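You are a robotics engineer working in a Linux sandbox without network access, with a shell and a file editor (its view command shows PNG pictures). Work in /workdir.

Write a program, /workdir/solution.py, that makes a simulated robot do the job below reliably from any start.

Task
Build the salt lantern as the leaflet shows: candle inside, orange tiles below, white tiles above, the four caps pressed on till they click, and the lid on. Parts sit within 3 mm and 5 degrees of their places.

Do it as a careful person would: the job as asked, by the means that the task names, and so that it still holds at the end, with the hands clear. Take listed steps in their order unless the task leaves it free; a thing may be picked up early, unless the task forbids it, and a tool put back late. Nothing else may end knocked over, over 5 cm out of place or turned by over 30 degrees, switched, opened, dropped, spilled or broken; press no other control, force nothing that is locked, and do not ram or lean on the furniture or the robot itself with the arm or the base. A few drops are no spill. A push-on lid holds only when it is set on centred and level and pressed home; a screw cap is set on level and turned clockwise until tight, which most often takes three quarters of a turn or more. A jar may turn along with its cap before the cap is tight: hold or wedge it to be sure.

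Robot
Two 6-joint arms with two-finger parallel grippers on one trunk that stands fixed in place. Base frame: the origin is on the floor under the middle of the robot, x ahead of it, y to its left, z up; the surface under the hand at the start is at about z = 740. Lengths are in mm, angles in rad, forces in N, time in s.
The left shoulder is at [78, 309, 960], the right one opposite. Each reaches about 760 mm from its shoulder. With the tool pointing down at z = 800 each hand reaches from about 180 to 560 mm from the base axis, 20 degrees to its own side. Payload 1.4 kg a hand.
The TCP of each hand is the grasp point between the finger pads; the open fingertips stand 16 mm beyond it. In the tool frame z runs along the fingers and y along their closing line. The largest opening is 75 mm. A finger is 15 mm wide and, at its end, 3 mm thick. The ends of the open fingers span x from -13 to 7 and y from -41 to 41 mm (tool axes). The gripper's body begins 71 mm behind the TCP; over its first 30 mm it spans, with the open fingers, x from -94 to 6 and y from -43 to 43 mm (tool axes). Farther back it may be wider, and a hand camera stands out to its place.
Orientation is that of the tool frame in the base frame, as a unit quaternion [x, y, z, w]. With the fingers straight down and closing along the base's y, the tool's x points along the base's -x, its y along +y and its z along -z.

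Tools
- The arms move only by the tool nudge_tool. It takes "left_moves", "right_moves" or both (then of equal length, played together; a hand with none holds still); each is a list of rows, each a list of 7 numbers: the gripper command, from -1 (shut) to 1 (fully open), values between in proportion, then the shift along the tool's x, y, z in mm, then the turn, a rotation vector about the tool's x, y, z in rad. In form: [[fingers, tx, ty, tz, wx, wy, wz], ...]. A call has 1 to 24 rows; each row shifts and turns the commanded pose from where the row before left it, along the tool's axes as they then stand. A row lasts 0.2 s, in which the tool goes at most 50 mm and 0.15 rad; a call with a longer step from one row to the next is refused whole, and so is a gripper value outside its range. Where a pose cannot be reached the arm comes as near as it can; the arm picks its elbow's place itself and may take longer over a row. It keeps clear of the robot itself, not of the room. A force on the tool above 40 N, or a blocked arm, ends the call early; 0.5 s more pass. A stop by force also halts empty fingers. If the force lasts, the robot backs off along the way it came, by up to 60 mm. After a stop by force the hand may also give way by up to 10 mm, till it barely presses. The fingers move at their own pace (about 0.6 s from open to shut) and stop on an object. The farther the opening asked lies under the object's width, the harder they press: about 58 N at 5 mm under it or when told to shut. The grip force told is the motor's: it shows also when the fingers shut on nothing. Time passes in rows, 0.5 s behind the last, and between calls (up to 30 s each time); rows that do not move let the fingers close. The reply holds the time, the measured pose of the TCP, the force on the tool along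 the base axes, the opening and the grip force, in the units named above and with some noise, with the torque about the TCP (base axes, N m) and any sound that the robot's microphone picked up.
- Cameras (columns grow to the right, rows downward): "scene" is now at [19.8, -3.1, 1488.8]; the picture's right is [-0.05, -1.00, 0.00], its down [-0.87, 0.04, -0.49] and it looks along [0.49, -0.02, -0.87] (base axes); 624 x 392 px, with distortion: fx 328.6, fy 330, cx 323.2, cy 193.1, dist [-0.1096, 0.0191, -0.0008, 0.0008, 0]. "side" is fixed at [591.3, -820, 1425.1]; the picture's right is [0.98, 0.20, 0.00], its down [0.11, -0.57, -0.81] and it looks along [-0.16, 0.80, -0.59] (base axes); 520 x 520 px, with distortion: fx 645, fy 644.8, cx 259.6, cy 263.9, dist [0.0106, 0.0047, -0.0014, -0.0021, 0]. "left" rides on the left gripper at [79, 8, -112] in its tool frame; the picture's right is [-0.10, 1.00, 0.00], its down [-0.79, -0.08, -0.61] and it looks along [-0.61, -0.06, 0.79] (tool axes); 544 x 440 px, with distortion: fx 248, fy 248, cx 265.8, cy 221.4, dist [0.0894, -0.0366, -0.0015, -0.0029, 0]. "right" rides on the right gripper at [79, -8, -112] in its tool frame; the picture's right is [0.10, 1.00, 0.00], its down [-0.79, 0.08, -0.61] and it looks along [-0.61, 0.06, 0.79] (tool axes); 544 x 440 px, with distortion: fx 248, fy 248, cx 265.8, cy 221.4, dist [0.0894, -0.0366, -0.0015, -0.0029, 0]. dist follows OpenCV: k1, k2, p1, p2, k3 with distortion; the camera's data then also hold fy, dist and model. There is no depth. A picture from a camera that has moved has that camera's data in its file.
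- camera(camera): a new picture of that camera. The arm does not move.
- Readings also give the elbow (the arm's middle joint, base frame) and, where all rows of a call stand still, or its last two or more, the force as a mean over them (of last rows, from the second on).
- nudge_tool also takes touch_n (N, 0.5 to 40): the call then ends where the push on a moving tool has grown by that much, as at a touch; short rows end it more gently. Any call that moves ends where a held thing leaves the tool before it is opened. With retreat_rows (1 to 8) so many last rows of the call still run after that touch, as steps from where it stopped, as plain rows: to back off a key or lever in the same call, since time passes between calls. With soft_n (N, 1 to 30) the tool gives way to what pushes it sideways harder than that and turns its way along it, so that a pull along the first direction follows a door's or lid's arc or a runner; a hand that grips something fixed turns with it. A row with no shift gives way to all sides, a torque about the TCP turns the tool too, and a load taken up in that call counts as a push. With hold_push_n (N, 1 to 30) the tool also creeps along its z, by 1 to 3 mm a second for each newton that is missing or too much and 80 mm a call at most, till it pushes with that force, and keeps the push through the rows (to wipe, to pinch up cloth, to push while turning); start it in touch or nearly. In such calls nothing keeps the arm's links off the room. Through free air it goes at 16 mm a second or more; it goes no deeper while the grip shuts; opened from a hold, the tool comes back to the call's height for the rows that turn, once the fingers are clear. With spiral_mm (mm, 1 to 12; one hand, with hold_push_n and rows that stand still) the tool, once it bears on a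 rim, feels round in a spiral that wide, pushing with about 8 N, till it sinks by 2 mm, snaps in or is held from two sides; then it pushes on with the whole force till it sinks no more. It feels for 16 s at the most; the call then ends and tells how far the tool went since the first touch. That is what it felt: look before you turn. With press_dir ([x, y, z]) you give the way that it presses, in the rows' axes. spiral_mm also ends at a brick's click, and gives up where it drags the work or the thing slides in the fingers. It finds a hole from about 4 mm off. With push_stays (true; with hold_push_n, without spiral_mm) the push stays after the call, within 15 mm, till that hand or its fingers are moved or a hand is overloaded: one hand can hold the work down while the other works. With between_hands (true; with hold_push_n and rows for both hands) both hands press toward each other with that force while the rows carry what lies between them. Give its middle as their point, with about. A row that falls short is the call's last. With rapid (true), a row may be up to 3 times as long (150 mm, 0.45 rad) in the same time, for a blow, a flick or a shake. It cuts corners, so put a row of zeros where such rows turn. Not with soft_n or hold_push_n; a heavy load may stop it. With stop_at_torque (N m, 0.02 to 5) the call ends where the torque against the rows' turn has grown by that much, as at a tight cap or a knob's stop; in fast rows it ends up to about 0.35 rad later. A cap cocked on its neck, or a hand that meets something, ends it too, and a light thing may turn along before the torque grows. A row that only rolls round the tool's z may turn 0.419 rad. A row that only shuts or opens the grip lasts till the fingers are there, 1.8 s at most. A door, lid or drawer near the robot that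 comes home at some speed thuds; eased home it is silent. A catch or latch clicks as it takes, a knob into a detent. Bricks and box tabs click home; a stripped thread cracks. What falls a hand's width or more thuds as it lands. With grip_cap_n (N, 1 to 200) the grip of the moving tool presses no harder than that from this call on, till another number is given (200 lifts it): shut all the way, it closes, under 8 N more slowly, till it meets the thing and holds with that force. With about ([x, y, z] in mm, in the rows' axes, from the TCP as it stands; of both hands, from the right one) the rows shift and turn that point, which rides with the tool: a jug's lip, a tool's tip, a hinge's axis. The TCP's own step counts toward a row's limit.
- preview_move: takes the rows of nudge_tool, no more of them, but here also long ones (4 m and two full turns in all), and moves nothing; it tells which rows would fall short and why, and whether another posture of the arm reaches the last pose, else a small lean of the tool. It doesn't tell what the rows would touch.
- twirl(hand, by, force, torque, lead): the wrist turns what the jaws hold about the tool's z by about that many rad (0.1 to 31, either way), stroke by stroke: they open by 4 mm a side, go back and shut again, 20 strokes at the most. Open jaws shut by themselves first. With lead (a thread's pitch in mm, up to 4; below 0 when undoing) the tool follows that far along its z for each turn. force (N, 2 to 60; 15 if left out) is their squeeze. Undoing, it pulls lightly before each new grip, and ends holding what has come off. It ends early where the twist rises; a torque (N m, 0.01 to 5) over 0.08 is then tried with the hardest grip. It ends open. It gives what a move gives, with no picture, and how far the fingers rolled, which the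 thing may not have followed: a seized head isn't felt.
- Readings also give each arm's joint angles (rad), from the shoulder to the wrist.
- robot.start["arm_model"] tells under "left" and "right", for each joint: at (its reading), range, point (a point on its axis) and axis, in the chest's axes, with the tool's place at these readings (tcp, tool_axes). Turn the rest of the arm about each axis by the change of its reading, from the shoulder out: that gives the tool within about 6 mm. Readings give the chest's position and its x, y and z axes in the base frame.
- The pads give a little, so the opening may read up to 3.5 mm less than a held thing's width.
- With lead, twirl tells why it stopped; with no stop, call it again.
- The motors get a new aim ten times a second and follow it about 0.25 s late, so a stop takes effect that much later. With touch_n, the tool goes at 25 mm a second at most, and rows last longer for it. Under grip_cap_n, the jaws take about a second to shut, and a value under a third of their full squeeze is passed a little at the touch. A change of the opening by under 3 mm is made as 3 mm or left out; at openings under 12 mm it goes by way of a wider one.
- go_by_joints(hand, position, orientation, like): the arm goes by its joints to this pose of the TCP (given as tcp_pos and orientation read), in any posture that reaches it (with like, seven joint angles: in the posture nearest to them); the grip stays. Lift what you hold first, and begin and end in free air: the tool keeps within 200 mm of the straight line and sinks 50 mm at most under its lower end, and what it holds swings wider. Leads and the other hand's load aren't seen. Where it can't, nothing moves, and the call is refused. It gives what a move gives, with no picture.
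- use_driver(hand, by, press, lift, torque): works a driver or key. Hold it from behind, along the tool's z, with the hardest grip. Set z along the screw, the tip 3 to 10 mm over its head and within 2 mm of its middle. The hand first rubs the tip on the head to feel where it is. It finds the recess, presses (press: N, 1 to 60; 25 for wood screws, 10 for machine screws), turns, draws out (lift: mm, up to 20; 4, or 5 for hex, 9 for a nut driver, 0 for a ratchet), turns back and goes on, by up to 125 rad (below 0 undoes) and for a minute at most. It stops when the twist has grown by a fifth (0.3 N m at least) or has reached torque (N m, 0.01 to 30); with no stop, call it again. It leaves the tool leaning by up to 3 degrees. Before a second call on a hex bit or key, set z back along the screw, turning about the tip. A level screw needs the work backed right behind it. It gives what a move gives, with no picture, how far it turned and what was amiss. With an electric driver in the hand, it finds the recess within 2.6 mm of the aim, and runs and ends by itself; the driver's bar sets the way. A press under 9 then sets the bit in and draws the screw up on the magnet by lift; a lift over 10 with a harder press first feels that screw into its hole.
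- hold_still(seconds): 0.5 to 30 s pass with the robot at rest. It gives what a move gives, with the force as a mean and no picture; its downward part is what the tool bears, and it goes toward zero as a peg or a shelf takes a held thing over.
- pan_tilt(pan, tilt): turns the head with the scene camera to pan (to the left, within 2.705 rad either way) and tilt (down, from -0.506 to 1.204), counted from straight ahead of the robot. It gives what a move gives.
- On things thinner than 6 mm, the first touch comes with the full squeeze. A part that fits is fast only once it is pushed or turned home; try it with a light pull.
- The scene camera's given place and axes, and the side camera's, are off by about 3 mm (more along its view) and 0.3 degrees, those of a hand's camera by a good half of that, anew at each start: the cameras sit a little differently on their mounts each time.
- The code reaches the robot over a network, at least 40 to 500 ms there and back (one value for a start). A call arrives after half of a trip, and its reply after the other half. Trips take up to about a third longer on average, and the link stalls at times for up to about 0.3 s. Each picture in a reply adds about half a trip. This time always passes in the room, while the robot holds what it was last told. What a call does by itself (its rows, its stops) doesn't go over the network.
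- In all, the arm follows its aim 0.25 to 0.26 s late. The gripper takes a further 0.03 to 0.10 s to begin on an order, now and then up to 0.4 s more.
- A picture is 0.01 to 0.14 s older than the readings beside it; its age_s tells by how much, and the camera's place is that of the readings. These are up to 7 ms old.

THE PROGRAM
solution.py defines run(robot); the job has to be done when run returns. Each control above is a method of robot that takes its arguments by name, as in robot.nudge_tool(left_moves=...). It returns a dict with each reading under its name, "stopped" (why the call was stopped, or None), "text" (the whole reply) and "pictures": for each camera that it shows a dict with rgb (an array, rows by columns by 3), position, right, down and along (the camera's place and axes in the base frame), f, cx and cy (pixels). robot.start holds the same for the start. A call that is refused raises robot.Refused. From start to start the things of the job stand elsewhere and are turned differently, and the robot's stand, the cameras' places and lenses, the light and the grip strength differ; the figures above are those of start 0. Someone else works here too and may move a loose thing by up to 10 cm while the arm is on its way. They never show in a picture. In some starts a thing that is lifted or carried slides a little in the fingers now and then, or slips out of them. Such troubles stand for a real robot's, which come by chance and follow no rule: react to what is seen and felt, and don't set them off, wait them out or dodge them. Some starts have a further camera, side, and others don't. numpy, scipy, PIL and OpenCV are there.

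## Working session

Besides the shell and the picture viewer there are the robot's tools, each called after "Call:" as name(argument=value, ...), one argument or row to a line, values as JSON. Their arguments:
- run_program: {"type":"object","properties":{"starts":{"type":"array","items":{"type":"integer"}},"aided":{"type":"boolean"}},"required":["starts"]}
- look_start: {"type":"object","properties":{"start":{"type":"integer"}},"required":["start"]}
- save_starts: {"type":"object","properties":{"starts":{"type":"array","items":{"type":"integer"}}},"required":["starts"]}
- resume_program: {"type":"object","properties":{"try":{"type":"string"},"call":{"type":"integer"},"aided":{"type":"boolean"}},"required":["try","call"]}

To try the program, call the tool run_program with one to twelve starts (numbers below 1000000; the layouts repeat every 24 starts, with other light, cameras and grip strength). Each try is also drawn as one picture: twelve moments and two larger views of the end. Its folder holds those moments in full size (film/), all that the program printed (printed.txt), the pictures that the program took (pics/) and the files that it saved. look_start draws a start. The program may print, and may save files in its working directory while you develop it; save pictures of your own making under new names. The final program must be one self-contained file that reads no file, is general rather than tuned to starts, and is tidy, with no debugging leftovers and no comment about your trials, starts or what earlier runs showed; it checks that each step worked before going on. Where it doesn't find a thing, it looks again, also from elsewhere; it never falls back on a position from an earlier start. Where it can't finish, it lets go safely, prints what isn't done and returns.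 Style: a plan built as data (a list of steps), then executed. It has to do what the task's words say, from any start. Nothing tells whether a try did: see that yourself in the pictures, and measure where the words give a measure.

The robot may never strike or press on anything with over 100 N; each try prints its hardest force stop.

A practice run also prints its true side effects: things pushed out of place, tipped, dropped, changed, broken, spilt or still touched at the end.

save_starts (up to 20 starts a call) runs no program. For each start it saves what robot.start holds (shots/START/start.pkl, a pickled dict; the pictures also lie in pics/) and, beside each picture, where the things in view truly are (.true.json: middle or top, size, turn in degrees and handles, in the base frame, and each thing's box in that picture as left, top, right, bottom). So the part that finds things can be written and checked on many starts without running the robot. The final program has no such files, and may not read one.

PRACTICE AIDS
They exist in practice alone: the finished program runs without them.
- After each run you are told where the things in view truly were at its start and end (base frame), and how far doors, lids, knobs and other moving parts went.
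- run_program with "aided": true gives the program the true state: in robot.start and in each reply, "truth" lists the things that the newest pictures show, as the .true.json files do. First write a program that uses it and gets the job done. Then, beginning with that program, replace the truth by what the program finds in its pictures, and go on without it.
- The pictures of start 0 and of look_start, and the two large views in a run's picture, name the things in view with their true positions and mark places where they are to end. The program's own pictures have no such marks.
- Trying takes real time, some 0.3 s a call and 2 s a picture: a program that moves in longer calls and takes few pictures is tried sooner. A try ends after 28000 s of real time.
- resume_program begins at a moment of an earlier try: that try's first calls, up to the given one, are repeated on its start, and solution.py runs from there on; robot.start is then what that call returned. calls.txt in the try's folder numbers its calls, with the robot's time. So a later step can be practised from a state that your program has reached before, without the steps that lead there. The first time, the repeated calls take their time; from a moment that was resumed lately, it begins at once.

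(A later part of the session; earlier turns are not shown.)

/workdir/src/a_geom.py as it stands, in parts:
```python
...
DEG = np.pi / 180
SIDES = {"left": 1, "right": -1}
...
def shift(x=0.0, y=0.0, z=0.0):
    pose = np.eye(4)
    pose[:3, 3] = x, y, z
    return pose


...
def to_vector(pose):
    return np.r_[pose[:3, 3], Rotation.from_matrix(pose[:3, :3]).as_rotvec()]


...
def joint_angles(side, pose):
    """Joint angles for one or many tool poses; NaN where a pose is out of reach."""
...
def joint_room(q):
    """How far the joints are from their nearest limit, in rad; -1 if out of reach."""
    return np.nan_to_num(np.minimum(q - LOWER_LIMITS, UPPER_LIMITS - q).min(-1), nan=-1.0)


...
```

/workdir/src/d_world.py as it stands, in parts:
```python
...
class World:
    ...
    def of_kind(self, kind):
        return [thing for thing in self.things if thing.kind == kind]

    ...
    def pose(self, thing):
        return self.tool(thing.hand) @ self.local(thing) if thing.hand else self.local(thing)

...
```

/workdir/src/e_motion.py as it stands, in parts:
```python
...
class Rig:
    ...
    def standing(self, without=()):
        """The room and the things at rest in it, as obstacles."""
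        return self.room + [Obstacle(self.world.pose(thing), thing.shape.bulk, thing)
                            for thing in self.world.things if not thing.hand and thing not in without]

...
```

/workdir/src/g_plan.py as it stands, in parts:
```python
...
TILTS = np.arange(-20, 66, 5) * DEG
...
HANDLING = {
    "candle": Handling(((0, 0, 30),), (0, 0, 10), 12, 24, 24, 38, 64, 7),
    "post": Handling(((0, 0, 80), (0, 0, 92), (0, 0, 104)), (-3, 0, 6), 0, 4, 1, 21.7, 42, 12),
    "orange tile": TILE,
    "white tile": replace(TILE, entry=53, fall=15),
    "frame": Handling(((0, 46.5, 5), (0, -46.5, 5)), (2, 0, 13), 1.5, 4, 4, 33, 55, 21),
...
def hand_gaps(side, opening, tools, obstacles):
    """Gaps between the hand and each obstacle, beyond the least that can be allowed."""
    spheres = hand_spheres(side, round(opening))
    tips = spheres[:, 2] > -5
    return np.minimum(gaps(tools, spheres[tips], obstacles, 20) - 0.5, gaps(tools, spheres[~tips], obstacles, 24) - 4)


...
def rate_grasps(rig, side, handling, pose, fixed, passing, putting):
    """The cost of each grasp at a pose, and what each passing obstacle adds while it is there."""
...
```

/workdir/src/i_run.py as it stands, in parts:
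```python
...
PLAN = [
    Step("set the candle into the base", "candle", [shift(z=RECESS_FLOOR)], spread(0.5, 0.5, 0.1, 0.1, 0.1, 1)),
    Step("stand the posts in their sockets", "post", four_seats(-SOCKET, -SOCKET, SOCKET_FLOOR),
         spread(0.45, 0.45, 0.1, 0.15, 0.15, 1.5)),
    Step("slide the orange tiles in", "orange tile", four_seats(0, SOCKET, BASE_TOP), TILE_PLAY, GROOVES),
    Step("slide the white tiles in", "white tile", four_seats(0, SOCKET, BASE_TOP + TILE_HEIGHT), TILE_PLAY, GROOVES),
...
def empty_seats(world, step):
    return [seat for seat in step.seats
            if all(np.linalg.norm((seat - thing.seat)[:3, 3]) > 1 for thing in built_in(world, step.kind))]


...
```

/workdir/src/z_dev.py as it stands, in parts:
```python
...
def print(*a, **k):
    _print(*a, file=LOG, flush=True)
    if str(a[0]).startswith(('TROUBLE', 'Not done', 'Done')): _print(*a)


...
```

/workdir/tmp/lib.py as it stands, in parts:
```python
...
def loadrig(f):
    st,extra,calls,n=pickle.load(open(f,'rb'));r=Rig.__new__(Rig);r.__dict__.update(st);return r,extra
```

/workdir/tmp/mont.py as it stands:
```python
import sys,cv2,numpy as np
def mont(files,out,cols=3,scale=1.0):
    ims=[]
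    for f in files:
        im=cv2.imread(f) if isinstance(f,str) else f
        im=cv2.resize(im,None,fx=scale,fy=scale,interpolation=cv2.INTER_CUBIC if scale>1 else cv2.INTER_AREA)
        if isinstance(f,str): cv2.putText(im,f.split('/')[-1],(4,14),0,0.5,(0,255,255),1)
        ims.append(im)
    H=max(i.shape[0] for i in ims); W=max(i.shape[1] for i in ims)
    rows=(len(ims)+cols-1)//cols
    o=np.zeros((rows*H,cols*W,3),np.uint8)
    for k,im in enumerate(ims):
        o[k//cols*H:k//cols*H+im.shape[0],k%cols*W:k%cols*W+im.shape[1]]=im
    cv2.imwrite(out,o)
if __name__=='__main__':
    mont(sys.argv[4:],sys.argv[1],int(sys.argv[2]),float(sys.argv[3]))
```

View /workdir/runs/015_start11/film.png

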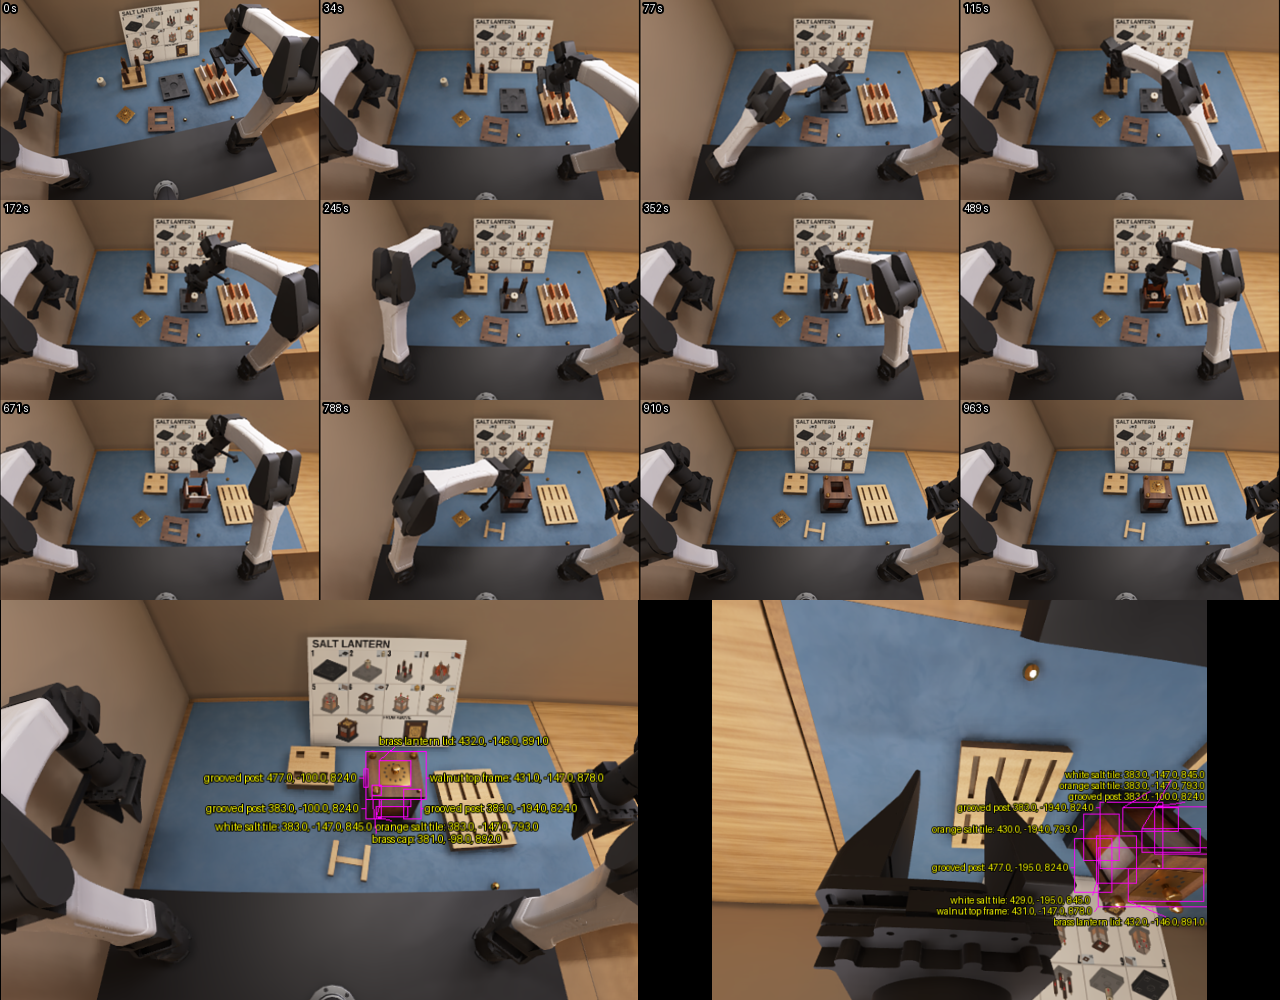

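```bash
cd /workdir && sed -n '1,50p' runs/015_start5/log.txt | cut -c1-170; echo ......; awk '/== take white/{n++} n==1' runs/015_start8/log.txt | cut -c1-170 | head -40
```

```text
    v2 left ok [ 6.46 -1.09  2.31] 
    v3 left ok [-1.76  1.24 -0.29] cap0.25
    v4 left ok [1.84 1.69 0.13] 
    v5 right ok [ 2.72 -8.39  1.09] 
    v6 right ok [-4.16  5.88 -4.06] 
    v7 right ok [-2.4  -2.96  2.77] 
## state at call 19 candle
== take candle [385.0 404.2 740.0] left tilt 30 yaw 0 cost 0.4 pinch [0.0 0.0 30.0] t=45
    v8 left ok [-1.63 -1.34  0.11] hol0.52
      candle steady fit 0.97/88 (8.8:0.3 s2.5) d[-0.2 -0.4 -0.0 -0.0 -0.0 0.4] TRUE [-5.0 0.4 -0.0] tilt 0/0.0
    c23 creep err [-1.1 -0.2 -0.3]  F [0.5 -0.8 -0.1] 
    v9 left ok [-0.08 -0.48  0.4 ] hol0.54
      candle steady fit 0.90/89 (8.0:0.9 s1.4) d[0.1 -0.0 0.0 -0.0 -0.0 0.0] TRUE [-4.9 0.4 -0.0] tilt 0/0.0
    c25 creep err [0.3 -0.3 -0.7]  F [0.3 -0.6 0.6] 
    v10 left ok [-0.16  0.08  0.15] hol0.49
      candle steady fit 0.89/90 (7.8:1.2 s0.6) d[0.0 -0.0 0.0 -0.0 -0.0 0.0] TRUE [-4.9 0.4 -0.0] tilt 0/0.0
    c27 grip 0 -> 36.8, tool moved [-0.1 0.5 -0.2]
    v11 left ok [-0.32 -0.31 -0.11] hol0.44
      candle(held) steady fit 0.98/58 (7.4:0.1 s1.8) d[0.0 -0.1 0.4 -0.1 -0.5 0.2] TRUE [-4.5 -0.5 -0.3] tilt 0/0.5
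    c29 creep err [-1.5 0.0 0.1]  F [-0.3 -0.7 0.4] 
    v12 left ok [-0.54  0.05 -0.28] hol0.59
      candle(held) steady fit 0.97/57 (7.1:0.2 s3.8) d[1.0 -0.3 -0.0 -0.2 -0.7 0.0] TRUE [-5.1 -0.3 -0.0] tilt 0/1.1
    v13 left ok [ 0.94  1.88 -1.9 ] 
      candle(held) steady fit 0.84/57 (6.2:1.1 s1.0) d[0.1 0.0 0.0 -0.0 -0.1 0.1] TRUE [0.5 1.3 -0.5] tilt 1/0.4
    c35 creep err [-1.8 -1.0 -0.3] miss [-1.7 -1.1 10.7 -0.1 -0.1 -0.2] F [3.7 -2.9 -0.9] 
    v14 left ok [ 0.97  1.71 -0.91] 
      candle(held) steady fit 0.77/57 (5.7:1.7 s0.6) d[0.1 0.0 -0.0 -0.0 0.0 0.1] TRUE [0.6 2.0 -0.7] tilt 2/0.1
    c37 creep err [-1.0 0.8 -2.0] miss [-1.1 0.7 9.0 -0.0 0.1 -0.2] F [0.4 0.7 -0.8] 
    c38 creep err [-1.7 0.6 -1.0] miss [-1.8 0.7 10.0 0.2 0.1 -0.1] F [0.2 -1.3 -0.8] 
    c39 creep err [-0.1 -0.6 -0.0] miss [-0.1 -0.7 11.0 -0.1 0.0 -0.1] F [1.3 -0.3 0.6] 
    c40 creep err [0.4 -0.2 1.6] miss [0.4 -0.1 4.1 0.1 -0.1 0.0] F [0.1 0.7 -0.3] (0, 0, -1.5)
    c41 creep err [-0.6 -0.9 1.2] miss [-0.7 -0.9 12.2 -0.0 0.0 0.2] F [-0.2 1.4 0.0] 
    v15 left ok [ 0.22 -0.06  0.2 ] 
      candle(held) steady fit 0.86/56 (6.2:1.0 s0.6) d[0.0 0.0 0.0 0.0 -0.0 0.1] TRUE [1.3 1.6 -0.3] tilt 1/0.1
    c43 creep err [-0.6 -0.2 -0.0] miss [-0.6 -0.1 11.0 0.1 -0.0 0.0] F [-3.2 3.8 -0.6] 
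    c44 creep err [0.3 -0.5 2.0] miss [0.4 -0.7 4.5 -0.2 -0.1 0.1] F [-0.2 -0.2 2.0] (0, 0, -1.5)
    c45 creep err [0.6 -1.0 0.9] miss [-0.8 -1.0 11.9 -0.1 0.1 0.1] F [1.4 -0.4 -0.9] 
    v16 left ok [ 0.2   0.2  -0.14] 
      candle(held) steady fit 0.85/57 (6.3:1.1 s0.5) d[0.0 0.0 0.0 0.0 -0.0 0.0] TRUE [1.3 1.4 -0.7] tilt 2/0.1
    c47 creep err [-0.5 0.4 -1.1] miss [-1.8 0.4 9.9 -0.1 0.0 0.0] F [-0.3 1.1 -1.9] 
    c48 creep err [0.8 -1.3 0.5] miss [-0.4 -1.4 11.5 -0.2 -0.2 0.0] F [0.3 -0.5 0.5] 
    c49 creep err [-0.5 -0.4 1.1] miss [-1.7 -0.4 12.1 0.1 -0.1 -0.0] F [-1.1 0.1 -0.1] 
    c50 creep err [-0.3 0.5 4.5] miss [-1.6 0.8 7.0 0.3 0.0 -0.1] F [-0.9 0.2 -0.2] (0, 0, -1.5)
    c51 creep err [0.2 0.4 -0.0] miss [1.5 0.4 11.0 0.1 0.0 -0.0] F [0.8 -0.9 -0.6] 
    v17 left ok [-0.51 -0.66 -0.09] 
      candle(held) steady fit 0.80/57 (5.9:1.4 s0.4) d[0.0 0.0 0.0 -0.0 0.0 0.0] TRUE [0.8 2.0 -0.8] tilt 2/0.3
    c53 creep err [-1.2 -0.3 2.1] miss [-0.1 -0.3 4.5 0.1 0.2 0.0] F [0.4 -0.3 1.1] (0, 0, -1.5)
    c54 creep err [-1.5 -0.8 3.2] miss [-1.6 -1.0 18.2 -0.1 0.2 -0.3] F [1.5 -1.8 -0.3] 
    v18 left ok [ 0.56  0.76 -0.3 ] 
      candle(held) steady fit 0.81/57 (6.0:1.4 s0.2) d[-0.0 0.0 0.2 -0.0 -0.1 0.1] TRUE [0.9 1.9 -1.2] tilt 2/0.7
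......
== take white tile [292.4 -366.8 751.2] right tilt 15 yaw 180 cost 1.6 pinch [10.0 0.0 45.0] t=636
    v98 right ok [1.64 1.21 0.23] 
      white tile steady fit 0.86/97 (4.7:0.9 s0.7) d[-0.0 -0.0 0.0 0.0 -0.0 0.0] TRUE [-10.4 0.7 -0.2] tilt 0/0.1
    c347 creep err [-2.8 0.4 1.9]  F [-0.6 -0.2 0.1] 
    v99 right ok [0.37 0.06 0.64] bas0.57
      white tile steady fit 0.93/101 (4.7:0.3 s1.1) d[0.0 0.0 0.0 0.0 0.0 -0.0] TRUE [-10.4 0.6 -0.2] tilt 0/0.1
    c349 creep err [-3.1 0.8 1.2]  F [-1.7 -0.3 -0.6] 
    c350 creep err [-1.6 0.4 0.6]  F [-1.5 1.0 -0.1] 
    c351 creep err [0.5 -0.4 0.5]  F [-0.9 -0.5 0.8] 
    v100 right ok [0.18 0.12 0.18] bas0.54
      white tile steady fit 0.87/101 (4.2:0.6 s1.2) d[-0.0 0.0 -0.0 0.0 0.0 -0.0] TRUE [-10.4 0.6 -0.2] tilt 0/0.1
    c353 grip 0 -> 6.6, tool moved [-0.1 -0.4 0.0]
    v101 right ok [0.13 0.37 0.01] bas0.53
      white tile(held) MOVED fit 0.93/56 (4.1:0.3 s3.3) d[-4.5 0.2 3.0 0.8 1.8 0.4] TRUE [-6.9 1.6 -2.1] tilt 1/1.9 was 3.1:1.3
    c355 creep err [-0.0 0.4 0.6]  F [-0.5 0.1 -0.6] 
    v102 right ok [ 0.72  0.75 -0.21] bas0.56
      white tile(held) steady fit 0.91/98 (5.3:0.6 s2.6) d[2.4 0.0 2.7 0.2 -3.3 0.1] TRUE [-7.6 1.2 -5.2] tilt 1/2.1
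    v103 right ok [ 0.37 -0.14  0.13] 
      white tile(held) MOVED fit 0.78/97 (4.8:1.2 s1.7) d[-0.8 -0.2 2.9 -0.2 -0.7 0.2] TRUE [-7.3 1.5 -8.4] tilt 1/1.0 was 4.0:2.0
    c360 creep err [-1.7 -0.4 0.2] miss [-1.7 -0.4 57.3 -0.1 0.0 -0.2] F [1.7 0.1 -0.1] 
    v104 right ok [-0.21  0.45 -0.  ] 
      white tile(held) steady fit 0.86/93 (4.8:0.8 s0.9) d[-0.1 -0.0 0.4 0.0 -0.1 -0.1] TRUE [-7.9 1.5 -8.7] tilt 2/0.1
    c362 creep err [-2.0 0.2 -0.3] miss [-2.0 0.1 56.7 -0.2 0.1 -0.1] F [0.1 0.8 -0.2] 
    c363 creep err [-1.6 -0.3 0.8] miss [-1.6 -0.3 57.8 0.0 0.1 -0.0] F [0.6 0.8 0.9] 
    c364 creep err [-1.3 -0.3 1.2] miss [-1.4 -0.3 58.2 -0.1 0.2 -0.2] F [0.5 0.6 -0.2] 
    c365 creep err [-2.7 -0.5 -4.2] miss [-3.3 -0.5 44.4 -0.1 0.8 -0.2] F [1.0 0.5 0.0] (0, 0, -1.5)
    c366 creep err [-0.2 0.1 12.1] miss [0.4 0.2 9.9 0.2 -0.8 0.1] F [-0.9 -0.3 3.1] 
    c367 creep err [-0.5 0.4 14.8] miss [0.2 0.5 9.6 0.1 -0.9 -0.0] F [-1.3 -0.1 5.1] 
    c368 creep err [-0.6 0.2 17.4] miss [0.2 0.3 9.2 0.1 -1.0 0.1] F [-3.2 -0.8 4.4] 
TROUBLE white tile call 368 the white tile sticks 9 mm above its seat
Traceback (most recent call last):
  File "solution.py", line 1815, in run
    try: build_in(rig,step)
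         ~~~~~~~~^^^^^^^^^^
  File "solution.py", line 1766, in new
    r = old(*a, **k)
  File "solution.py", line 1642, in build_in
    action(fitting)
    ~~~~~~^^^^^^^^^
  File "solution.py", line 1543, in sink
```

```bash
cd /workdir && awk '/== take white/{n++} n==4' runs/015_start9/log.txt | cut -c1-170 | head -24;  awk '/== take white/{n++} n==2' runs/015_start6/log.txt | cut -c1-170 | head -24; awk '/== take white/{n++} n==2' runs/015_start3/log.txt | cut -c1-170 | head -14; awk '/== take orange/{n++} n==3' runs/015_start6/log.txt | cut -c1-290 | head -20
```

```text
== take white tile [560.7 -187.3 751.0] right tilt 30 yaw 180 cost 0.9 pinch [0.0 0.0 45.0] t=661
    v108 right ok [-0.56  0.79  0.47] 
      white tile steady fit 0.90/94 (5.1:0.5 s1.1) d[-0.1 -0.0 -0.0 0.0 -0.0 0.0] TRUE [-8.5 -13.7 0.0] tilt 0/0.2
    c384 creep err [-0.8 1.2 -0.7]  F [-1.8 -0.4 -0.9] 
    v109 right ok [ 0.16 -1.56  0.59] 
      white tile steady fit 0.90/83 (4.1:0.5 s2.1) d[-0.0 0.0 -0.0 0.0 -0.0 -0.0] TRUE [-8.5 -13.7 0.0] tilt 0/0.2
    c386 grip 0 -> 6.8, tool moved [0.2 -0.2 -0.1]
    v110 right ok [-0.1   0.52  0.25] 
      white tile(held) steady fit 0.76/38 (2.0:0.6 s0.9) d[-0.1 0.1 -0.1 -0.0 0.1 -0.2] TRUE [-8.3 -13.5 1.1] tilt 0/0.3
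    c388 creep err [-1.7 1.7 -0.2]  F [-1.5 -1.0 -0.9] 
    v111 right ok [ 0.15 -0.72 -0.23] 
      white tile(held) steady fit 0.94/82 (3.5:0.3 s2.1) d[1.0 0.0 0.1 0.1 -0.6 -0.1] TRUE [-9.3 -14.5 -0.0] tilt 0/0.5
    v112 right ok [ 0.75  0.03 -0.98] 
      white tile(held) steady fit 0.95/82 (3.4:0.4 s0.7) d[0.1 0.0 0.0 0.0 -0.1 -0.0] TRUE [-3.8 -11.6 0.2] tilt 1/0.3
    c393 creep err [-1.6 1.1 -1.2] miss [-1.6 1.1 55.8 -0.1 0.0 0.1] F [-0.7 -0.8 -1.3] 
    v113 right ok [-0.75  1.05 -0.01] 
      white tile(held) steady fit 0.99/69 (3.4:0.1 s0.7) d[0.1 -0.0 -0.1 0.0 0.0 -0.1] TRUE [-4.7 -12.0 0.4] tilt 1/0.1
    c395 creep err [-2.4 1.4 -0.8] miss [-2.5 1.6 56.2 0.1 0.1 0.1] F [0.3 -0.2 -0.7] 
    c396 creep err [-1.4 -0.2 -0.1] miss [-1.4 -0.3 56.9 -0.1 -0.1 0.1] F [-0.5 0.8 -1.0] 
    c397 creep err [0.8 0.3 1.8] miss [1.1 0.4 58.8 0.1 -0.3 0.1] F [-1.0 -0.7 -0.7] 
    c398 creep err [-1.6 -0.0 -6.4] miss [-2.5 -0.2 42.0 -0.3 1.0 0.2] F [0.1 0.9 -1.3] (0, 0, -1.5)
    c399 creep err [0.3 1.2 5.6] miss [0.5 1.3 3.6 0.2 -0.2 0.3] F [0.1 0.8 2.1] 
    c400 creep err [0.7 1.1 8.4] miss [0.8 1.2 3.4 0.1 -0.0 0.3] F [-0.3 -1.4 3.3] 
    c401 creep err [0.8 0.7 11.5] miss [1.1 1.0 3.6 0.3 -0.3 0.3] F [-0.6 -0.9 1.7] 
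== take white tile [383.1 -381.5 751.3] right tilt 30 yaw 0 cost 0.9 pinch [0.0 0.0 45.0] t=558
    v93 right ok [ 0.32  1.69 -0.26] 
      white tile steady fit 0.76/93 (3.9:1.2 s1.2) d[0.0 0.1 -0.0 -0.0 -0.0 -0.0] TRUE [6.1 -2.5 -0.3] tilt 0/0.3
    c313 creep err [-0.9 -0.1 -1.2]  F [-0.1 0.8 -0.4] 
    v94 right ok [-0.21  0.23  0.29] ora0.59
      white tile steady fit 0.82/80 (3.7:0.9 s0.7) d[0.0 0.0 -0.0 -0.0 -0.0 -0.0] TRUE [6.1 -2.5 -0.3] tilt 0/0.3
    c315 creep err [-1.3 0.1 -1.4]  F [-0.6 0.2 -0.8] 
    c316 creep err [1.0 -0.3 -0.1]  F [0.5 -0.1 0.2] 
    v95 right ok [ 0.15 -0.22 -0.33] 
      white tile steady fit 0.89/80 (4.0:0.5 s1.1) d[0.0 0.0 -0.0 -0.0 -0.0 -0.0] TRUE [6.1 -2.5 -0.3] tilt 0/0.3
    c318 grip 0 -> 6.9, tool moved [-0.3 -0.2 0.1]
    v96 right ok [ 0.39  0.08 -0.03] 
      white tile(held) steady fit 0.75/38 (1.9:0.6 s0.9) d[0.1 0.1 -0.1 0.1 -0.3 -0.1] TRUE [6.8 -1.8 1.0] tilt 0/0.5
    c320 creep err [-0.6 -0.3 -0.3]  F [-0.1 0.3 -1.4] 
    v97 right ok [-0.06  0.07 -0.48] 
      white tile(held) steady fit 0.94/83 (3.6:0.3 s1.2) d[0.4 -0.1 0.0 -0.1 -0.2 0.2] TRUE [6.1 -2.0 0.2] tilt 1/0.6
    v98 right ok [ 0.06 -1.12  0.21] can0.46
      white tile(held) steady fit 0.91/83 (3.8:0.2 s0.7) d[0.0 -0.0 -0.0 0.0 0.0 -0.0] TRUE [9.3 -4.0 0.5] tilt 1/0.7
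    c326 creep err [-0.3 -1.2 -1.3] miss [-1.3 0.5 55.7 0.1 0.2 -0.2] F [1.0 -0.2 -0.5] 
    v99 right ok [-0.34  0.35  0.14] can0.44
      white tile(held) steady fit 0.85/76 (3.2:0.4 s0.6) d[0.0 -0.0 0.0 0.0 -0.0 -0.0] TRUE [8.8 -3.6 1.0] tilt 1/0.2
    c328 creep err [0.3 -0.5 -2.0] miss [-0.6 -0.3 55.0 0.0 0.1 -0.1] F [-0.3 0.3 -1.2] 
    c329 creep err [-0.3 -1.6 -1.4] miss [-1.6 0.4 55.6 0.1 0.1 -0.1] F [2.2 0.9 -0.2] 
    c330 creep err [-0.4 1.1 -0.4] miss [1.3 0.6 56.6 0.2 -0.0 -0.1] F [1.5 0.6 0.4] 
== take white tile [339.9 -246.6 751.3] right tilt 30 yaw 0 cost 0.9 pinch [0.0 0.0 45.0] t=492
    v91 right ok [-0.65  1.04 -0.61] bas0.50
      white tile steady fit 0.74/94 (4.2:1.3 s0.4) d[-0.0 0.0 0.0 0.0 -0.0 -0.0] TRUE [-0.9 3.6 -0.3] tilt 0/0.1
    c298 creep err [-1.1 0.1 -0.2]  F [0.5 0.0 1.3] 
    v92 right ok [ 0.18 -0.17  0.22] bas0.52
      white tile steady fit 0.86/79 (3.9:0.6 s1.3) d[0.0 0.0 -0.0 0.0 0.0 -0.0] TRUE [-0.9 3.5 -0.3] tilt 0/0.1
    c300 grip 0 -> 6.8, tool moved [0.0 -0.0 0.2]
    v93 right ok [-0.01  0.01 -0.12] bas0.54
      white tile(held) steady fit 0.86/37 (2.3:0.3 s0.9) d[0.1 0.2 -0.1 0.2 -0.2 -0.2] TRUE [-0.8 3.7 1.0] tilt 0/0.3
    c302 creep err [-0.6 -0.4 -1.6]  F [-1.3 0.0 -1.3] 
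    v94 right ok [-0.3   0.18 -0.92] bas0.52
      white tile(held) steady fit 0.97/85 (3.7:0.1 s1.5) d[0.5 0.2 0.1 0.1 -0.2 0.3] TRUE [-1.3 3.1 0.3] tilt 1/0.3
    v95 right ok [ 0.92 -1.64 -0.01] 
      white tile(held) MOVED fit 0.86/84 (3.8:0.4 s2.1) d[0.5 -0.5 -3.6 -0.4 -0.2 -0.1] TRUE [-2.3 3.8 0.2] tilt 1/0.9 was 2.2:1.7
== take orange tile [510.1 -452.5 751.3] right tilt 25 yaw 0 cost 4.0 pinch [10.0 0.0 45.0] t=458
    v72 right ok [1.66 2.11 1.5 ] 
      orange tile steady fit 0.87/99 (4.7:1.0 s1.2) d[-0.1 0.1 0.0 0.1 -0.0 0.1] TRUE [5.3 -2.6 -0.3] tilt 0/0.2
    c253 creep err [-1.2 -0.7 -0.5]  F [2.2 -1.6 0.9] 
    v73 right ok [ 0.02 -1.16  0.34] 
      orange tile steady fit 0.93/83 (4.0:0.5 s1.8) d[-0.1 0.1 0.0 0.1 -0.0 -0.0] TRUE [5.4 -2.8 -0.3] tilt 0/0.1
    c255 creep err [-1.9 -0.4 -2.6]  F [-2.5 1.4 0.1] 
    c256 creep err [-0.5 -0.2 -1.2]  F [0.3 0.2 0.4] 
    v74 right ok [0.48 1.09 0.27] 
      orange tile steady fit 0.94/89 (4.2:0.4 s1.2) d[-0.0 0.1 -0.0 0.1 -0.0 0.0] TRUE [5.5 -2.8 -0.3] tilt 0/0.1
    c258 grip 0 -> 6.9, tool moved [-0.1 -0.2 0.2]
    v75 right ok [0.19 0.13 0.51] 
      orange tile(held) steady fit 1.00/42 (3.5:0.0 s1.1) d[-0.0 -0.1 -0.3 -0.1 -0.2 0.1] TRUE [5.6 -3.5 0.7] tilt 0/0.3
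    c260 creep err [-1.0 -0.2 1.6]  F [-2.8 1.4 -1.6] 
   !! stopped in row 4 (right hand): the held thing left the tool; the commanded pose is now the measured one ['stopped in row 4 (right hand): the held thing left the tool; the commanded pose is now the measured one']
TROUBLE orange tile call 261 the right arm fell short: stopped in row 4 (right hand): the held thin
    c262 grip 40 -> 40.0, tool moved [-0.3 -0.1 -0.5]
    v76 right ok [0.29 0.08 0.01] 
## state at call 265 orange tile
```

```bash
cd /workdir && python3 - <<'E'
import json,glob
for d in sorted(glob.glob('runs/015_*')):
    last=None;o=[]
    for f in sorted(glob.glob(d+'/t*.json')):
        for t in json.load(open(f)):
            if 'candle' in t['name']:
                c=(*t['centre'],t['tilt'],*t['foot_top_z'])
                if c!=last and c[2]>785 and c[2]<800: o.append((f[-8:-5],c))
                last=c
    print(d,o[:6])
E
for s in 8 3 7 2; do awk '/== take/{n++} n==1' runs/015_start$s/log.txt | grep -A2 -e '-1.5)' | grep creep | cut -c1-140; echo; done
```

```text
runs/015_start11 [('015', (430.0, -146.0, 792.0, 2, 760.0, 824.0))]
runs/015_start2 [('014', (530.0, -97.0, 791.0, 1, 759.0, 822.0))]
runs/015_start3 [('014', (431.0, -44.0, 799.0, 1, 767.0, 831.0)), ('015', (431.0, -47.0, 796.0, 2, 765.0, 828.0)), ('017', (431.0, -47.0, 792.0, 1, 761.0, 824.0))]
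runs/015_start5 [('026', (425.0, -46.0, 799.0, 2, 767.0, 831.0)), ('030', (425.0, -45.0, 799.0, 2, 767.0, 830.0))]
runs/015_start6 [('012', (640.0, 108.0, 791.0, 2, 760.0, 823.0)), ('019', (480.0, -147.0, 794.0, 1, 762.0, 825.0)), ('028', (480.0, -147.0, 793.0, 1, 762.0, 825.0))]
runs/015_start7 [('016', (480.0, -47.0, 792.0, 1, 761.0, 824.0))]
runs/015_start8 [('015', (430.0, -97.0, 795.0, 1, 764.0, 827.0)), ('020', (430.0, -97.0, 795.0, 1, 763.0, 826.0)), ('022', (431.0, -97.0, 793.0, 1, 761.0, 824.0)), ('061', (430.0, -97.0, 793.0, 1, 761.0, 824.0))]
runs/015_start9 [('014', (480.0, 3.0, 799.0, 2, 768.0, 831.0)), ('015', (479.0, 3.0, 793.0, 3, 761.0, 825.0))]
    c40 creep err [1.0 0.1 1.2] miss [1.1 0.2 3.7 0.1 -0.2 0.1] F [-2.1 1.0 -1.4] (0, 0, -1.5)
    c41 creep err [0.6 -0.3 -6.2] miss [0.6 -0.2 4.8 0.1 -0.0 0.4] F [-1.4 1.3 -2.6] 
    c45 creep err [0.4 -0.4 1.1] miss [0.5 -0.3 3.6 0.1 -0.2 -0.0] F [1.3 -1.0 2.7] (0, 0, -1.5)
    c46 creep err [1.0 0.0 0.4] miss [-0.2 -0.0 11.5 -0.1 -0.2 0.0] F [-0.1 -0.3 -0.3] 
    c48 creep err [1.3 -0.2 1.8] miss [0.1 -0.3 4.3 -0.2 -0.2 -0.0] F [0.1 -1.1 1.8] (0, 0, -1.5)
    c49 creep err [-0.3 0.1 -1.5] miss [0.9 0.1 9.5 0.0 0.1 0.1] F [0.4 -1.0 -0.8] 
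    c52 creep err [-0.0 0.1 1.3] miss [1.3 0.3 3.8 0.3 -0.1 -0.0] F [-0.9 1.2 -0.1] (0, 0, -1.5)
    c53 creep err [-0.5 0.7 -3.1] miss [-0.7 0.8 11.9 0.2 0.3 0.1] F [-1.2 2.2 -1.2] 
    c60 creep err [0.9 -0.4 1.0] miss [1.1 -0.3 3.6 0.1 -0.2 -0.0] F [-1.4 1.0 -1.2] (0, 0, -1.5)
    c61 creep err [2.4 -0.7 -6.4] miss [0.1 -0.7 4.7 0.0 -0.3 0.4] F [1.9 -0.8 -0.1] 
    c66 creep err [0.8 -0.7 4.6] miss [-1.3 -0.9 7.1 -0.3 -0.6 0.1] F [2.0 -1.4 5.3] (0, 0, -1.5)
    c67 creep err [0.2 -1.2 1.9] miss [2.7 -1.3 12.9 -0.1 -0.0 -0.0] F [-0.5 0.6 -0.1] 
    c70 creep err [-1.2 0.0 0.9] miss [1.4 0.2 3.4 0.3 -0.0 -0.4] F [-0.5 0.3 0.0] (0, 0, -1.5)
    c71 creep err [1.0 -0.3 4.9] miss [1.3 -0.1 3.0 0.3 -0.4 -0.1] F [-0.7 2.2 0.2] 
    c72 creep err [1.1 0.2 6.8] miss [1.5 0.2 1.9 0.0 -0.6 -0.3] F [-1.2 0.9 0.8] 

    c39 creep err [1.1 0.6 1.4] miss [1.3 0.6 3.9 0.0 -0.2 0.3] F [-0.5 0.4 0.9] (0, 0, -1.5)
    c40 creep err [0.7 -0.3 -5.2] miss [0.7 -0.4 5.7 -0.2 0.1 0.0] F [-2.0 2.2 -2.9] 
    c45 creep err [1.2 0.3 2.3] miss [1.3 0.3 4.8 -0.0 -0.2 -0.1] F [-0.2 0.2 -1.2] (0, 0, -1.5)
    c46 creep err [0.9 -0.3 1.0] miss [-0.3 -0.4 12.0 -0.1 -0.2 0.1] F [0.6 -0.7 -1.1] 
    c50 creep err [1.8 -0.3 0.5] miss [0.5 -0.4 3.0 -0.2 -0.0 0.0] F [-0.2 -0.3 1.3] (0, 0, -1.5)
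    c51 creep err [0.9 -0.2 4.5] miss [0.9 -0.4 2.5 -0.3 -0.1 0.1] F [-1.7 1.4 -0.2] 
    c52 creep err [1.1 -0.1 6.7] miss [1.1 -0.2 1.7 -0.2 -0.0 -0.4] F [-1.0 0.6 2.0] 

    c40 creep err [0.7 0.4 1.2] miss [0.8 0.3 3.7 -0.1 -0.2 0.0] F [0.6 -0.6 0.4] (0, 0, -1.5)
    c41 creep err [0.3 0.6 -1.3] miss [0.2 0.5 9.7 -0.2 0.1 0.1] F [0.8 -0.6 -0.5] 
    c46 creep err [0.5 -0.5 0.8] miss [0.6 -0.3 3.3 0.3 -0.0 0.1] F [0.3 -0.5 0.1] (0, 0, -1.5)
    c47 creep err [0.9 -0.2 4.3] miss [1.2 -0.0 2.4 0.3 -0.5 0.0] F [-1.5 1.7 -0.9] 
    c48 creep err [0.5 -0.4 6.4] miss [0.9 -0.3 1.4 0.1 -0.6 -0.1] F [-1.9 2.3 -0.8] 

    c38 creep err [-0.6 0.3 1.0] miss [-0.8 -0.6 3.4 -0.3 0.3 0.0] F [-1.9 0.7 0.9] (0, 0, -1.5)
    c39 creep err [0.3 0.9 4.2] miss [-0.8 0.6 2.1 -0.2 0.2 0.3] F [-4.2 2.9 -0.3] 
    c40 creep err [-0.4 0.0 6.4] miss [-0.3 -0.4 1.3 -0.0 0.2 -0.1] F [-1.4 1.1 1.6] 
```

View /workdir/start0/pics/000_scene.png

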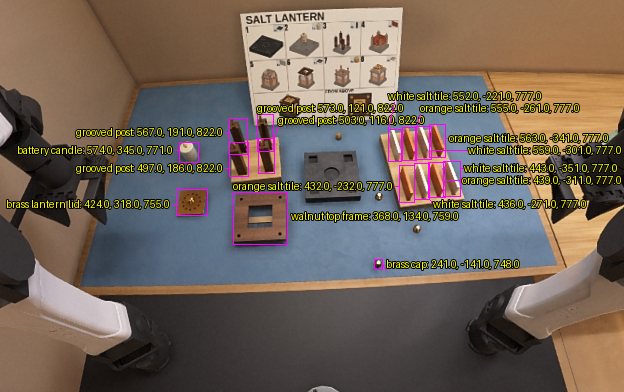

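```bash
cd /workdir && cat > tmp/t8.py <<'E'
from lib import *
rig,_=loadrig('runs/015_start3/x488.pkl');w=rig.world
for t in w.things:
    if t.kind in('cap','rack','base'): print(t.kind,to_vector(w.pose(t)),t.seat is not None)
for o in rig.room: print(o.owner,o.pose[:3,3],o.boxes)
h=HANDLING['cap'];cap=[t for t in w.of_kind('cap') if t.seat is None]
if cap:
  cap=cap[0]
  for side in ['right']:
    c,_=rate_grasps(rig,side,h,w.pose(cap),rig.standing([cap]),[],False)
    print(np.argwhere(c<999),c[c<999])
    for s in empty_seats(w,PLAN[5]):
        c,_=rate_grasps(rig,side,h,w.pose(w.of_kind('base')[0])@s,rig.standing([cap]),[],True);print(s[:3,3],c.min(0))
rig,_=loadrig('runs/015_start2/x228.pkl');w=rig.world
h=HANDLING['orange tile'];t=[t for t in w.of_kind('orange tile') if t.seat is None][0]
for side in SIDES:
    c,_=rate_grasps(rig,side,h,w.pose(t),rig.standing([t]),[],False);print(side,w.pose(t)[:3,3]);print(c.min(0).reshape(6,-1).clip(0,99).round().astype(int))
    for s in empty_seats(w,PLAN[2]):
        c,_=rate_grasps(rig,side,h,w.pose(w.of_kind('base')[0])@s,rig.standing([t]),[],True);print(s[:3,3]);print(c.min(0).reshape(6,-1).clip(0,99).round().astype(int))
print(TILTS/DEG)
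E
python3 tmp/t8.py; python3 - <<'E'
import json,glob
for t in json.load(open('/workdir/runs/015_start6/t076.json')):
    if 'orange' in t['name'] and t['centre'][1]<-400: print(t)
E
grep -n "lid" runs/015_start7/log.txt | tail -5 | cut -c1-150; ls runs/015_start7/v1[5-9]*
```

```text
rack [ 398.45 -269.02  740.34   -0.      0.     -0.04] False
base [432.31 -52.07 740.23   0.    -0.    -0.01] False
cap [482.73  -3.25 883.4    0.    -0.     1.56] True
cap [384.42  -1.58 883.33   0.     0.     0.77] True
cap [382.88 -99.91 883.25   0.     0.     2.08] True
cap [ 686.3  -337.81  739.7    -0.     -0.     -0.  ] False
table [0. 0. 0.] [[[  100. -1200.   640.]
  [ 1200.  1200.   740.]]]
plate [0. 0. 0.] [[[ -80. -400.  880.]
  [ 152.  400.  919.]]]
wall [0. 0. 0.] [[[-200.  606.    0.]
  [1200.  906. 2000.]]]
leaflet [629.66 -66.   740.  ] [[[   0. -262.    0.]
  [ 120.  262.  320.]]]
[] []
[ 49. -49. 143.] [   6.2     6.02    6.12    6.57    7.3  1000.      5.34    3.12    2.97    2.9     2.89    2.93    3.04    3.21    3.44    3.73    4.08    4.49]
left [ 550.17 -313.61  751.1 ]
[[99 99 99 99 99 99 99 99 99 99 99 99 99 99 99 99 99 99]
 [99 99 99 99 99 99 99 99 99 99 99 99 99 99 99 99 99 99]
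 [99 99 99 99 99 99 99 99 99 99 99 99 99 99 99 99 99 99]
 [99 99 99 99 99 99 99 99 99 99 99 99 99 99 99 99 99 99]
 [99 99 99 99 99 99 99 99 99 99 99 99 99 99 99 99 99 99]
 [99 99 99 99 99 99 99 99 99 99 99 99 99 99 99 99 99 99]]
[47. -0. 27.]
[[99 99 99 99 99 99 99 99 99 99 99 99 99 99 99 99 99 99]
 [99 99 99 99 99 99 99 99 99 99 99 99 99 99 99 99 99 99]
 [99 99 99 99 99 99 99 99 99 99 99 99 99 99 99 99 99 99]
 [99 99 99 99 99 99 99 99 99 99 99 99 99 99 99 99 99 99]
 [99 99 99 99 99 99 99 99 99 99 99 99 99 99 99 99 99 99]
 [99 99 99 99 99 99 99 99 99 99 99 99 99 99 99 99 99 99]]
right [ 550.17 -313.61  751.1 ]
[[99 99 99 99 99  1  0  0  0  0  0  0  0  2 99 99 99 99]
 [99 99 99 99 99  1  0  0  0  0  0  0  1 99 99 99 99 99]
 [99 99 99 99 99  3  0  0  0  0  0  0  0  2 99 99 99 99]
 [99 99 99 99 99  2  0  0  0  0  0  0  1 99 99 99 99 99]
 [99 99 99 99 99 99  0  0  0  0  0  0  0  2 99 99 99 99]
 [99 99 99 99 99 99  0  0  0  0  0  0  1 99 99 99 99 99]]
[47. -0. 27.]
[[99 99 99 99 99 99 99 99 99 99 99 99 99 99 99 99 99 99]
 [99 99 99 99 99 99 99 99 99 99 99 99 99 99 99 99 99 99]
 [99 99 99 99 99 99 99 99 99 99 99 99 99 99 99 99 99 99]
 [99 99 99 99 99 99 99 99 99 99 99 99 99 99 99 99 99 99]
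 [99 99 99 99 99 99 99 99 99 99 99 99 99 99 99 99 99 99]
 [99 99 99 99 99 99 99 99 99 99 99 99 99 99 99 99 99 99]]
[-20. -15. -10.  -5.   0.   5.  10.  15.  20.  25.  30.  35.  40.  45.  50.  55.  60.  65.]
{'name': 'orange salt tile', 'centre': [516.0, -455.0, 784.0], 'size': [80.0, 8.0, 52.0], 'yaw': 4.0, 'tilt': 11, 'foot_top_z': [751.0, 817.0]}
595:      lid steady fit 0.78/158 (8.6:2.1 s4.8) d[0.4 -0.6 0.2 0.0 -0.0 0.0] TRUE [-7.6 5.9 0.5] tilt 0/0.1
598:      lid steady fit 0.56/144 (8.0:3.6 s3.7) d[0.1 -0.3 0.1 -0.0 -0.0 0.0] TRUE [-7.6 6.2 0.3] tilt 0/0.1
601:      lid LOST fit 0.44/143 (7.1:4.6 s2.2) d[-0.0 0.0 0.0 -0.0 0.0 0.0] TRUE [-7.6 6.2 0.3] tilt 0/0.1 was 7.1:4.6
602:TROUBLE lid call 551 the lid isn't where it was
603:## state at call 553 lid
runs/015_start7/v150_right.jpg
runs/015_start7/v151_right.jpg
runs/015_start7/v152_right.jpg
runs/015_start7/v153_right.jpg
runs/015_start7/v154_right.jpg
runs/015_start7/v155_left.jpg
runs/015_start7/v156_left.jpg
runs/015_start7/v157_left.jpg
runs/015_start7/v158_scene.jpg
runs/015_start7/v159_scene.jpg
```

```bash
cd /workdir && cat >> tmp/t8.py <<'E'
print('----')
base=w.pose(w.of_kind('base')[0]);print(base[:3,3]);s=empty_seats(w,PLAN[2])[0]
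tools=(base@s)@h.grasps
for hd in range(2):
  for i in range(6,18,2):
    T=tools[hd,18+i-18] if 0 else tools[hd,i]
    q=joint_angles('right',np.array([T,shift(z=130)@T]))
    obs=rig.standing([t]);g=hand_gaps('right',22,np.array([shift(z=45)@T]),obs)[0]
    print(hd,TILTS[i]/DEG,joint_room(q),q[:,2],g.min(),getattr(obs[g.argmin()].owner,'kind',obs[g.argmin()].owner))
for o in rig.room: print(o.owner,o.pose[:3,3],o.boxes)
E
python3 tmp/t8.py | sed -n '/^----/,$p'; python3 tmp/mont.py tmp/m.png 2 1.3 runs/015_start7/v157_left.jpg runs/015_start7/v155_left.jpg runs/015_start3/v1[34]0_*.jpg
```

```text
----
[ 523.4  -103.66  739.99]
0 10.0 [-1. -1.] [nan nan] 11.0 post
0 20.0 [-1. -1.] [nan nan] 7.0 post
0 29.999999999999996 [-1. -1.] [nan nan] 4.0 post
0 40.0 [-1. -1.] [nan nan] 0.0 post
0 50.0 [-1. -1.] [nan nan] -4.0 post
0 59.99999999999999 [-1. -1.] [nan nan] -4.0 post
1 10.0 [-1. -1.] [nan nan] 11.0 post
1 20.0 [-1. -1.] [nan nan] 7.0 post
1 29.999999999999996 [ 0.36 -1.  ] [0.64  nan] 3.0 post
1 40.0 [ 0.5 -1. ] [0.82  nan] 0.0 post
1 50.0 [ 0.6 -1. ] [0.93  nan] -4.0 post
1 59.99999999999999 [0.5 0.2] [1.   0.55] -4.0 post
table [0. 0. 0.] [[[  100. -1200.   640.]
  [ 1200.  1200.   740.]]]
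plate [0. 0. 0.] [[[ -80. -400.  880.]
  [ 152.  400.  919.]]]
wall [0. 0. 0.] [[[-200.  546.    0.]
  [1200.  846. 2000.]]]
leaflet [ 731. -126.  740.] [[[   0. -238.    0.]
  [ 120.  238.  320.]]]
```

View /workdir/tmp/m.png

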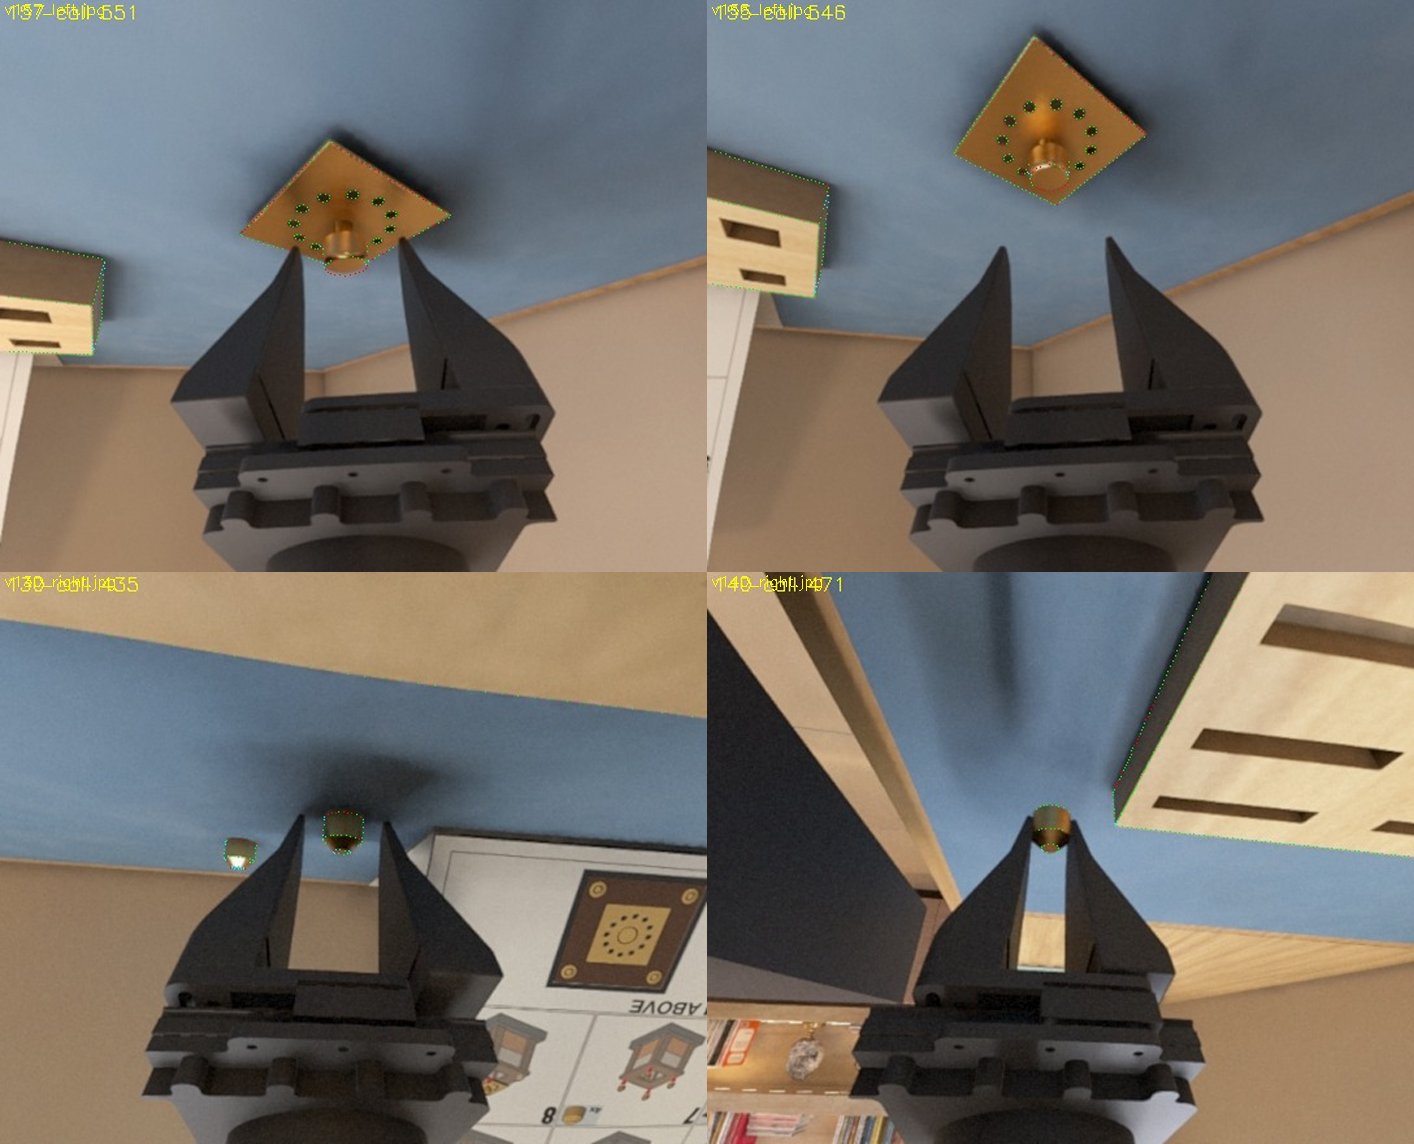

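```bash
cd /workdir && ls runs/015_start7/pics | tail -12; ls runs/015_start7/w15[5-7]*; cat > tmp/ld.py <<'E'
from lib import *
from PIL import Image
def loadview(run,n):
    f=glob.glob('runs/%s/w%03d_*.pkl'%(run,n))[0];_,call,cam=f.split('/')[-1][:-4].split('_')
    w,room=pickle.load(open(f,'rb'))
    return w,room,cam,pic(run,int(call),cam)
def pic(run,call,cam):
    p=glob.glob('runs/%s/pics/%03d_%s.png'%(run,call,cam))[0]
    j=json.load(open(p[:-4]+'.json'));j=j.get('camera',j) if isinstance(j.get('camera'),dict) else j
    j['rgb']=np.array(Image.open(p).convert('RGB'));return j
E
python3 -c "
import json;print(json.load(open('/workdir/runs/015_start7/pics/551_left.json')))"
```

```text
597_right.json
597_right.png
600_left.json
600_left.png
603_left.json
603_left.png
605_left.json
605_left.png
607_scene.json
607_scene.png
608_scene.json
608_scene.png
runs/015_start7/w155_546_left.pkl
runs/015_start7/w156_549_left.pkl
runs/015_start7/w157_551_left.pklTraceback (most recent call last):
  File "<string>", line 2, in <module>
    import json;print(json.load(open('/workdir/runs/015_start7/pics/551_left.json')))
                                ~~~~^^^^^^^^^^^^^^^^^^^^^^^^^^^^^^^^^^^^^^^^^^^^^^^
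FileNotFoundError: [Errno 2] No such file or directory: '/workdir/runs/015_start7/pics/551_left.json'
```

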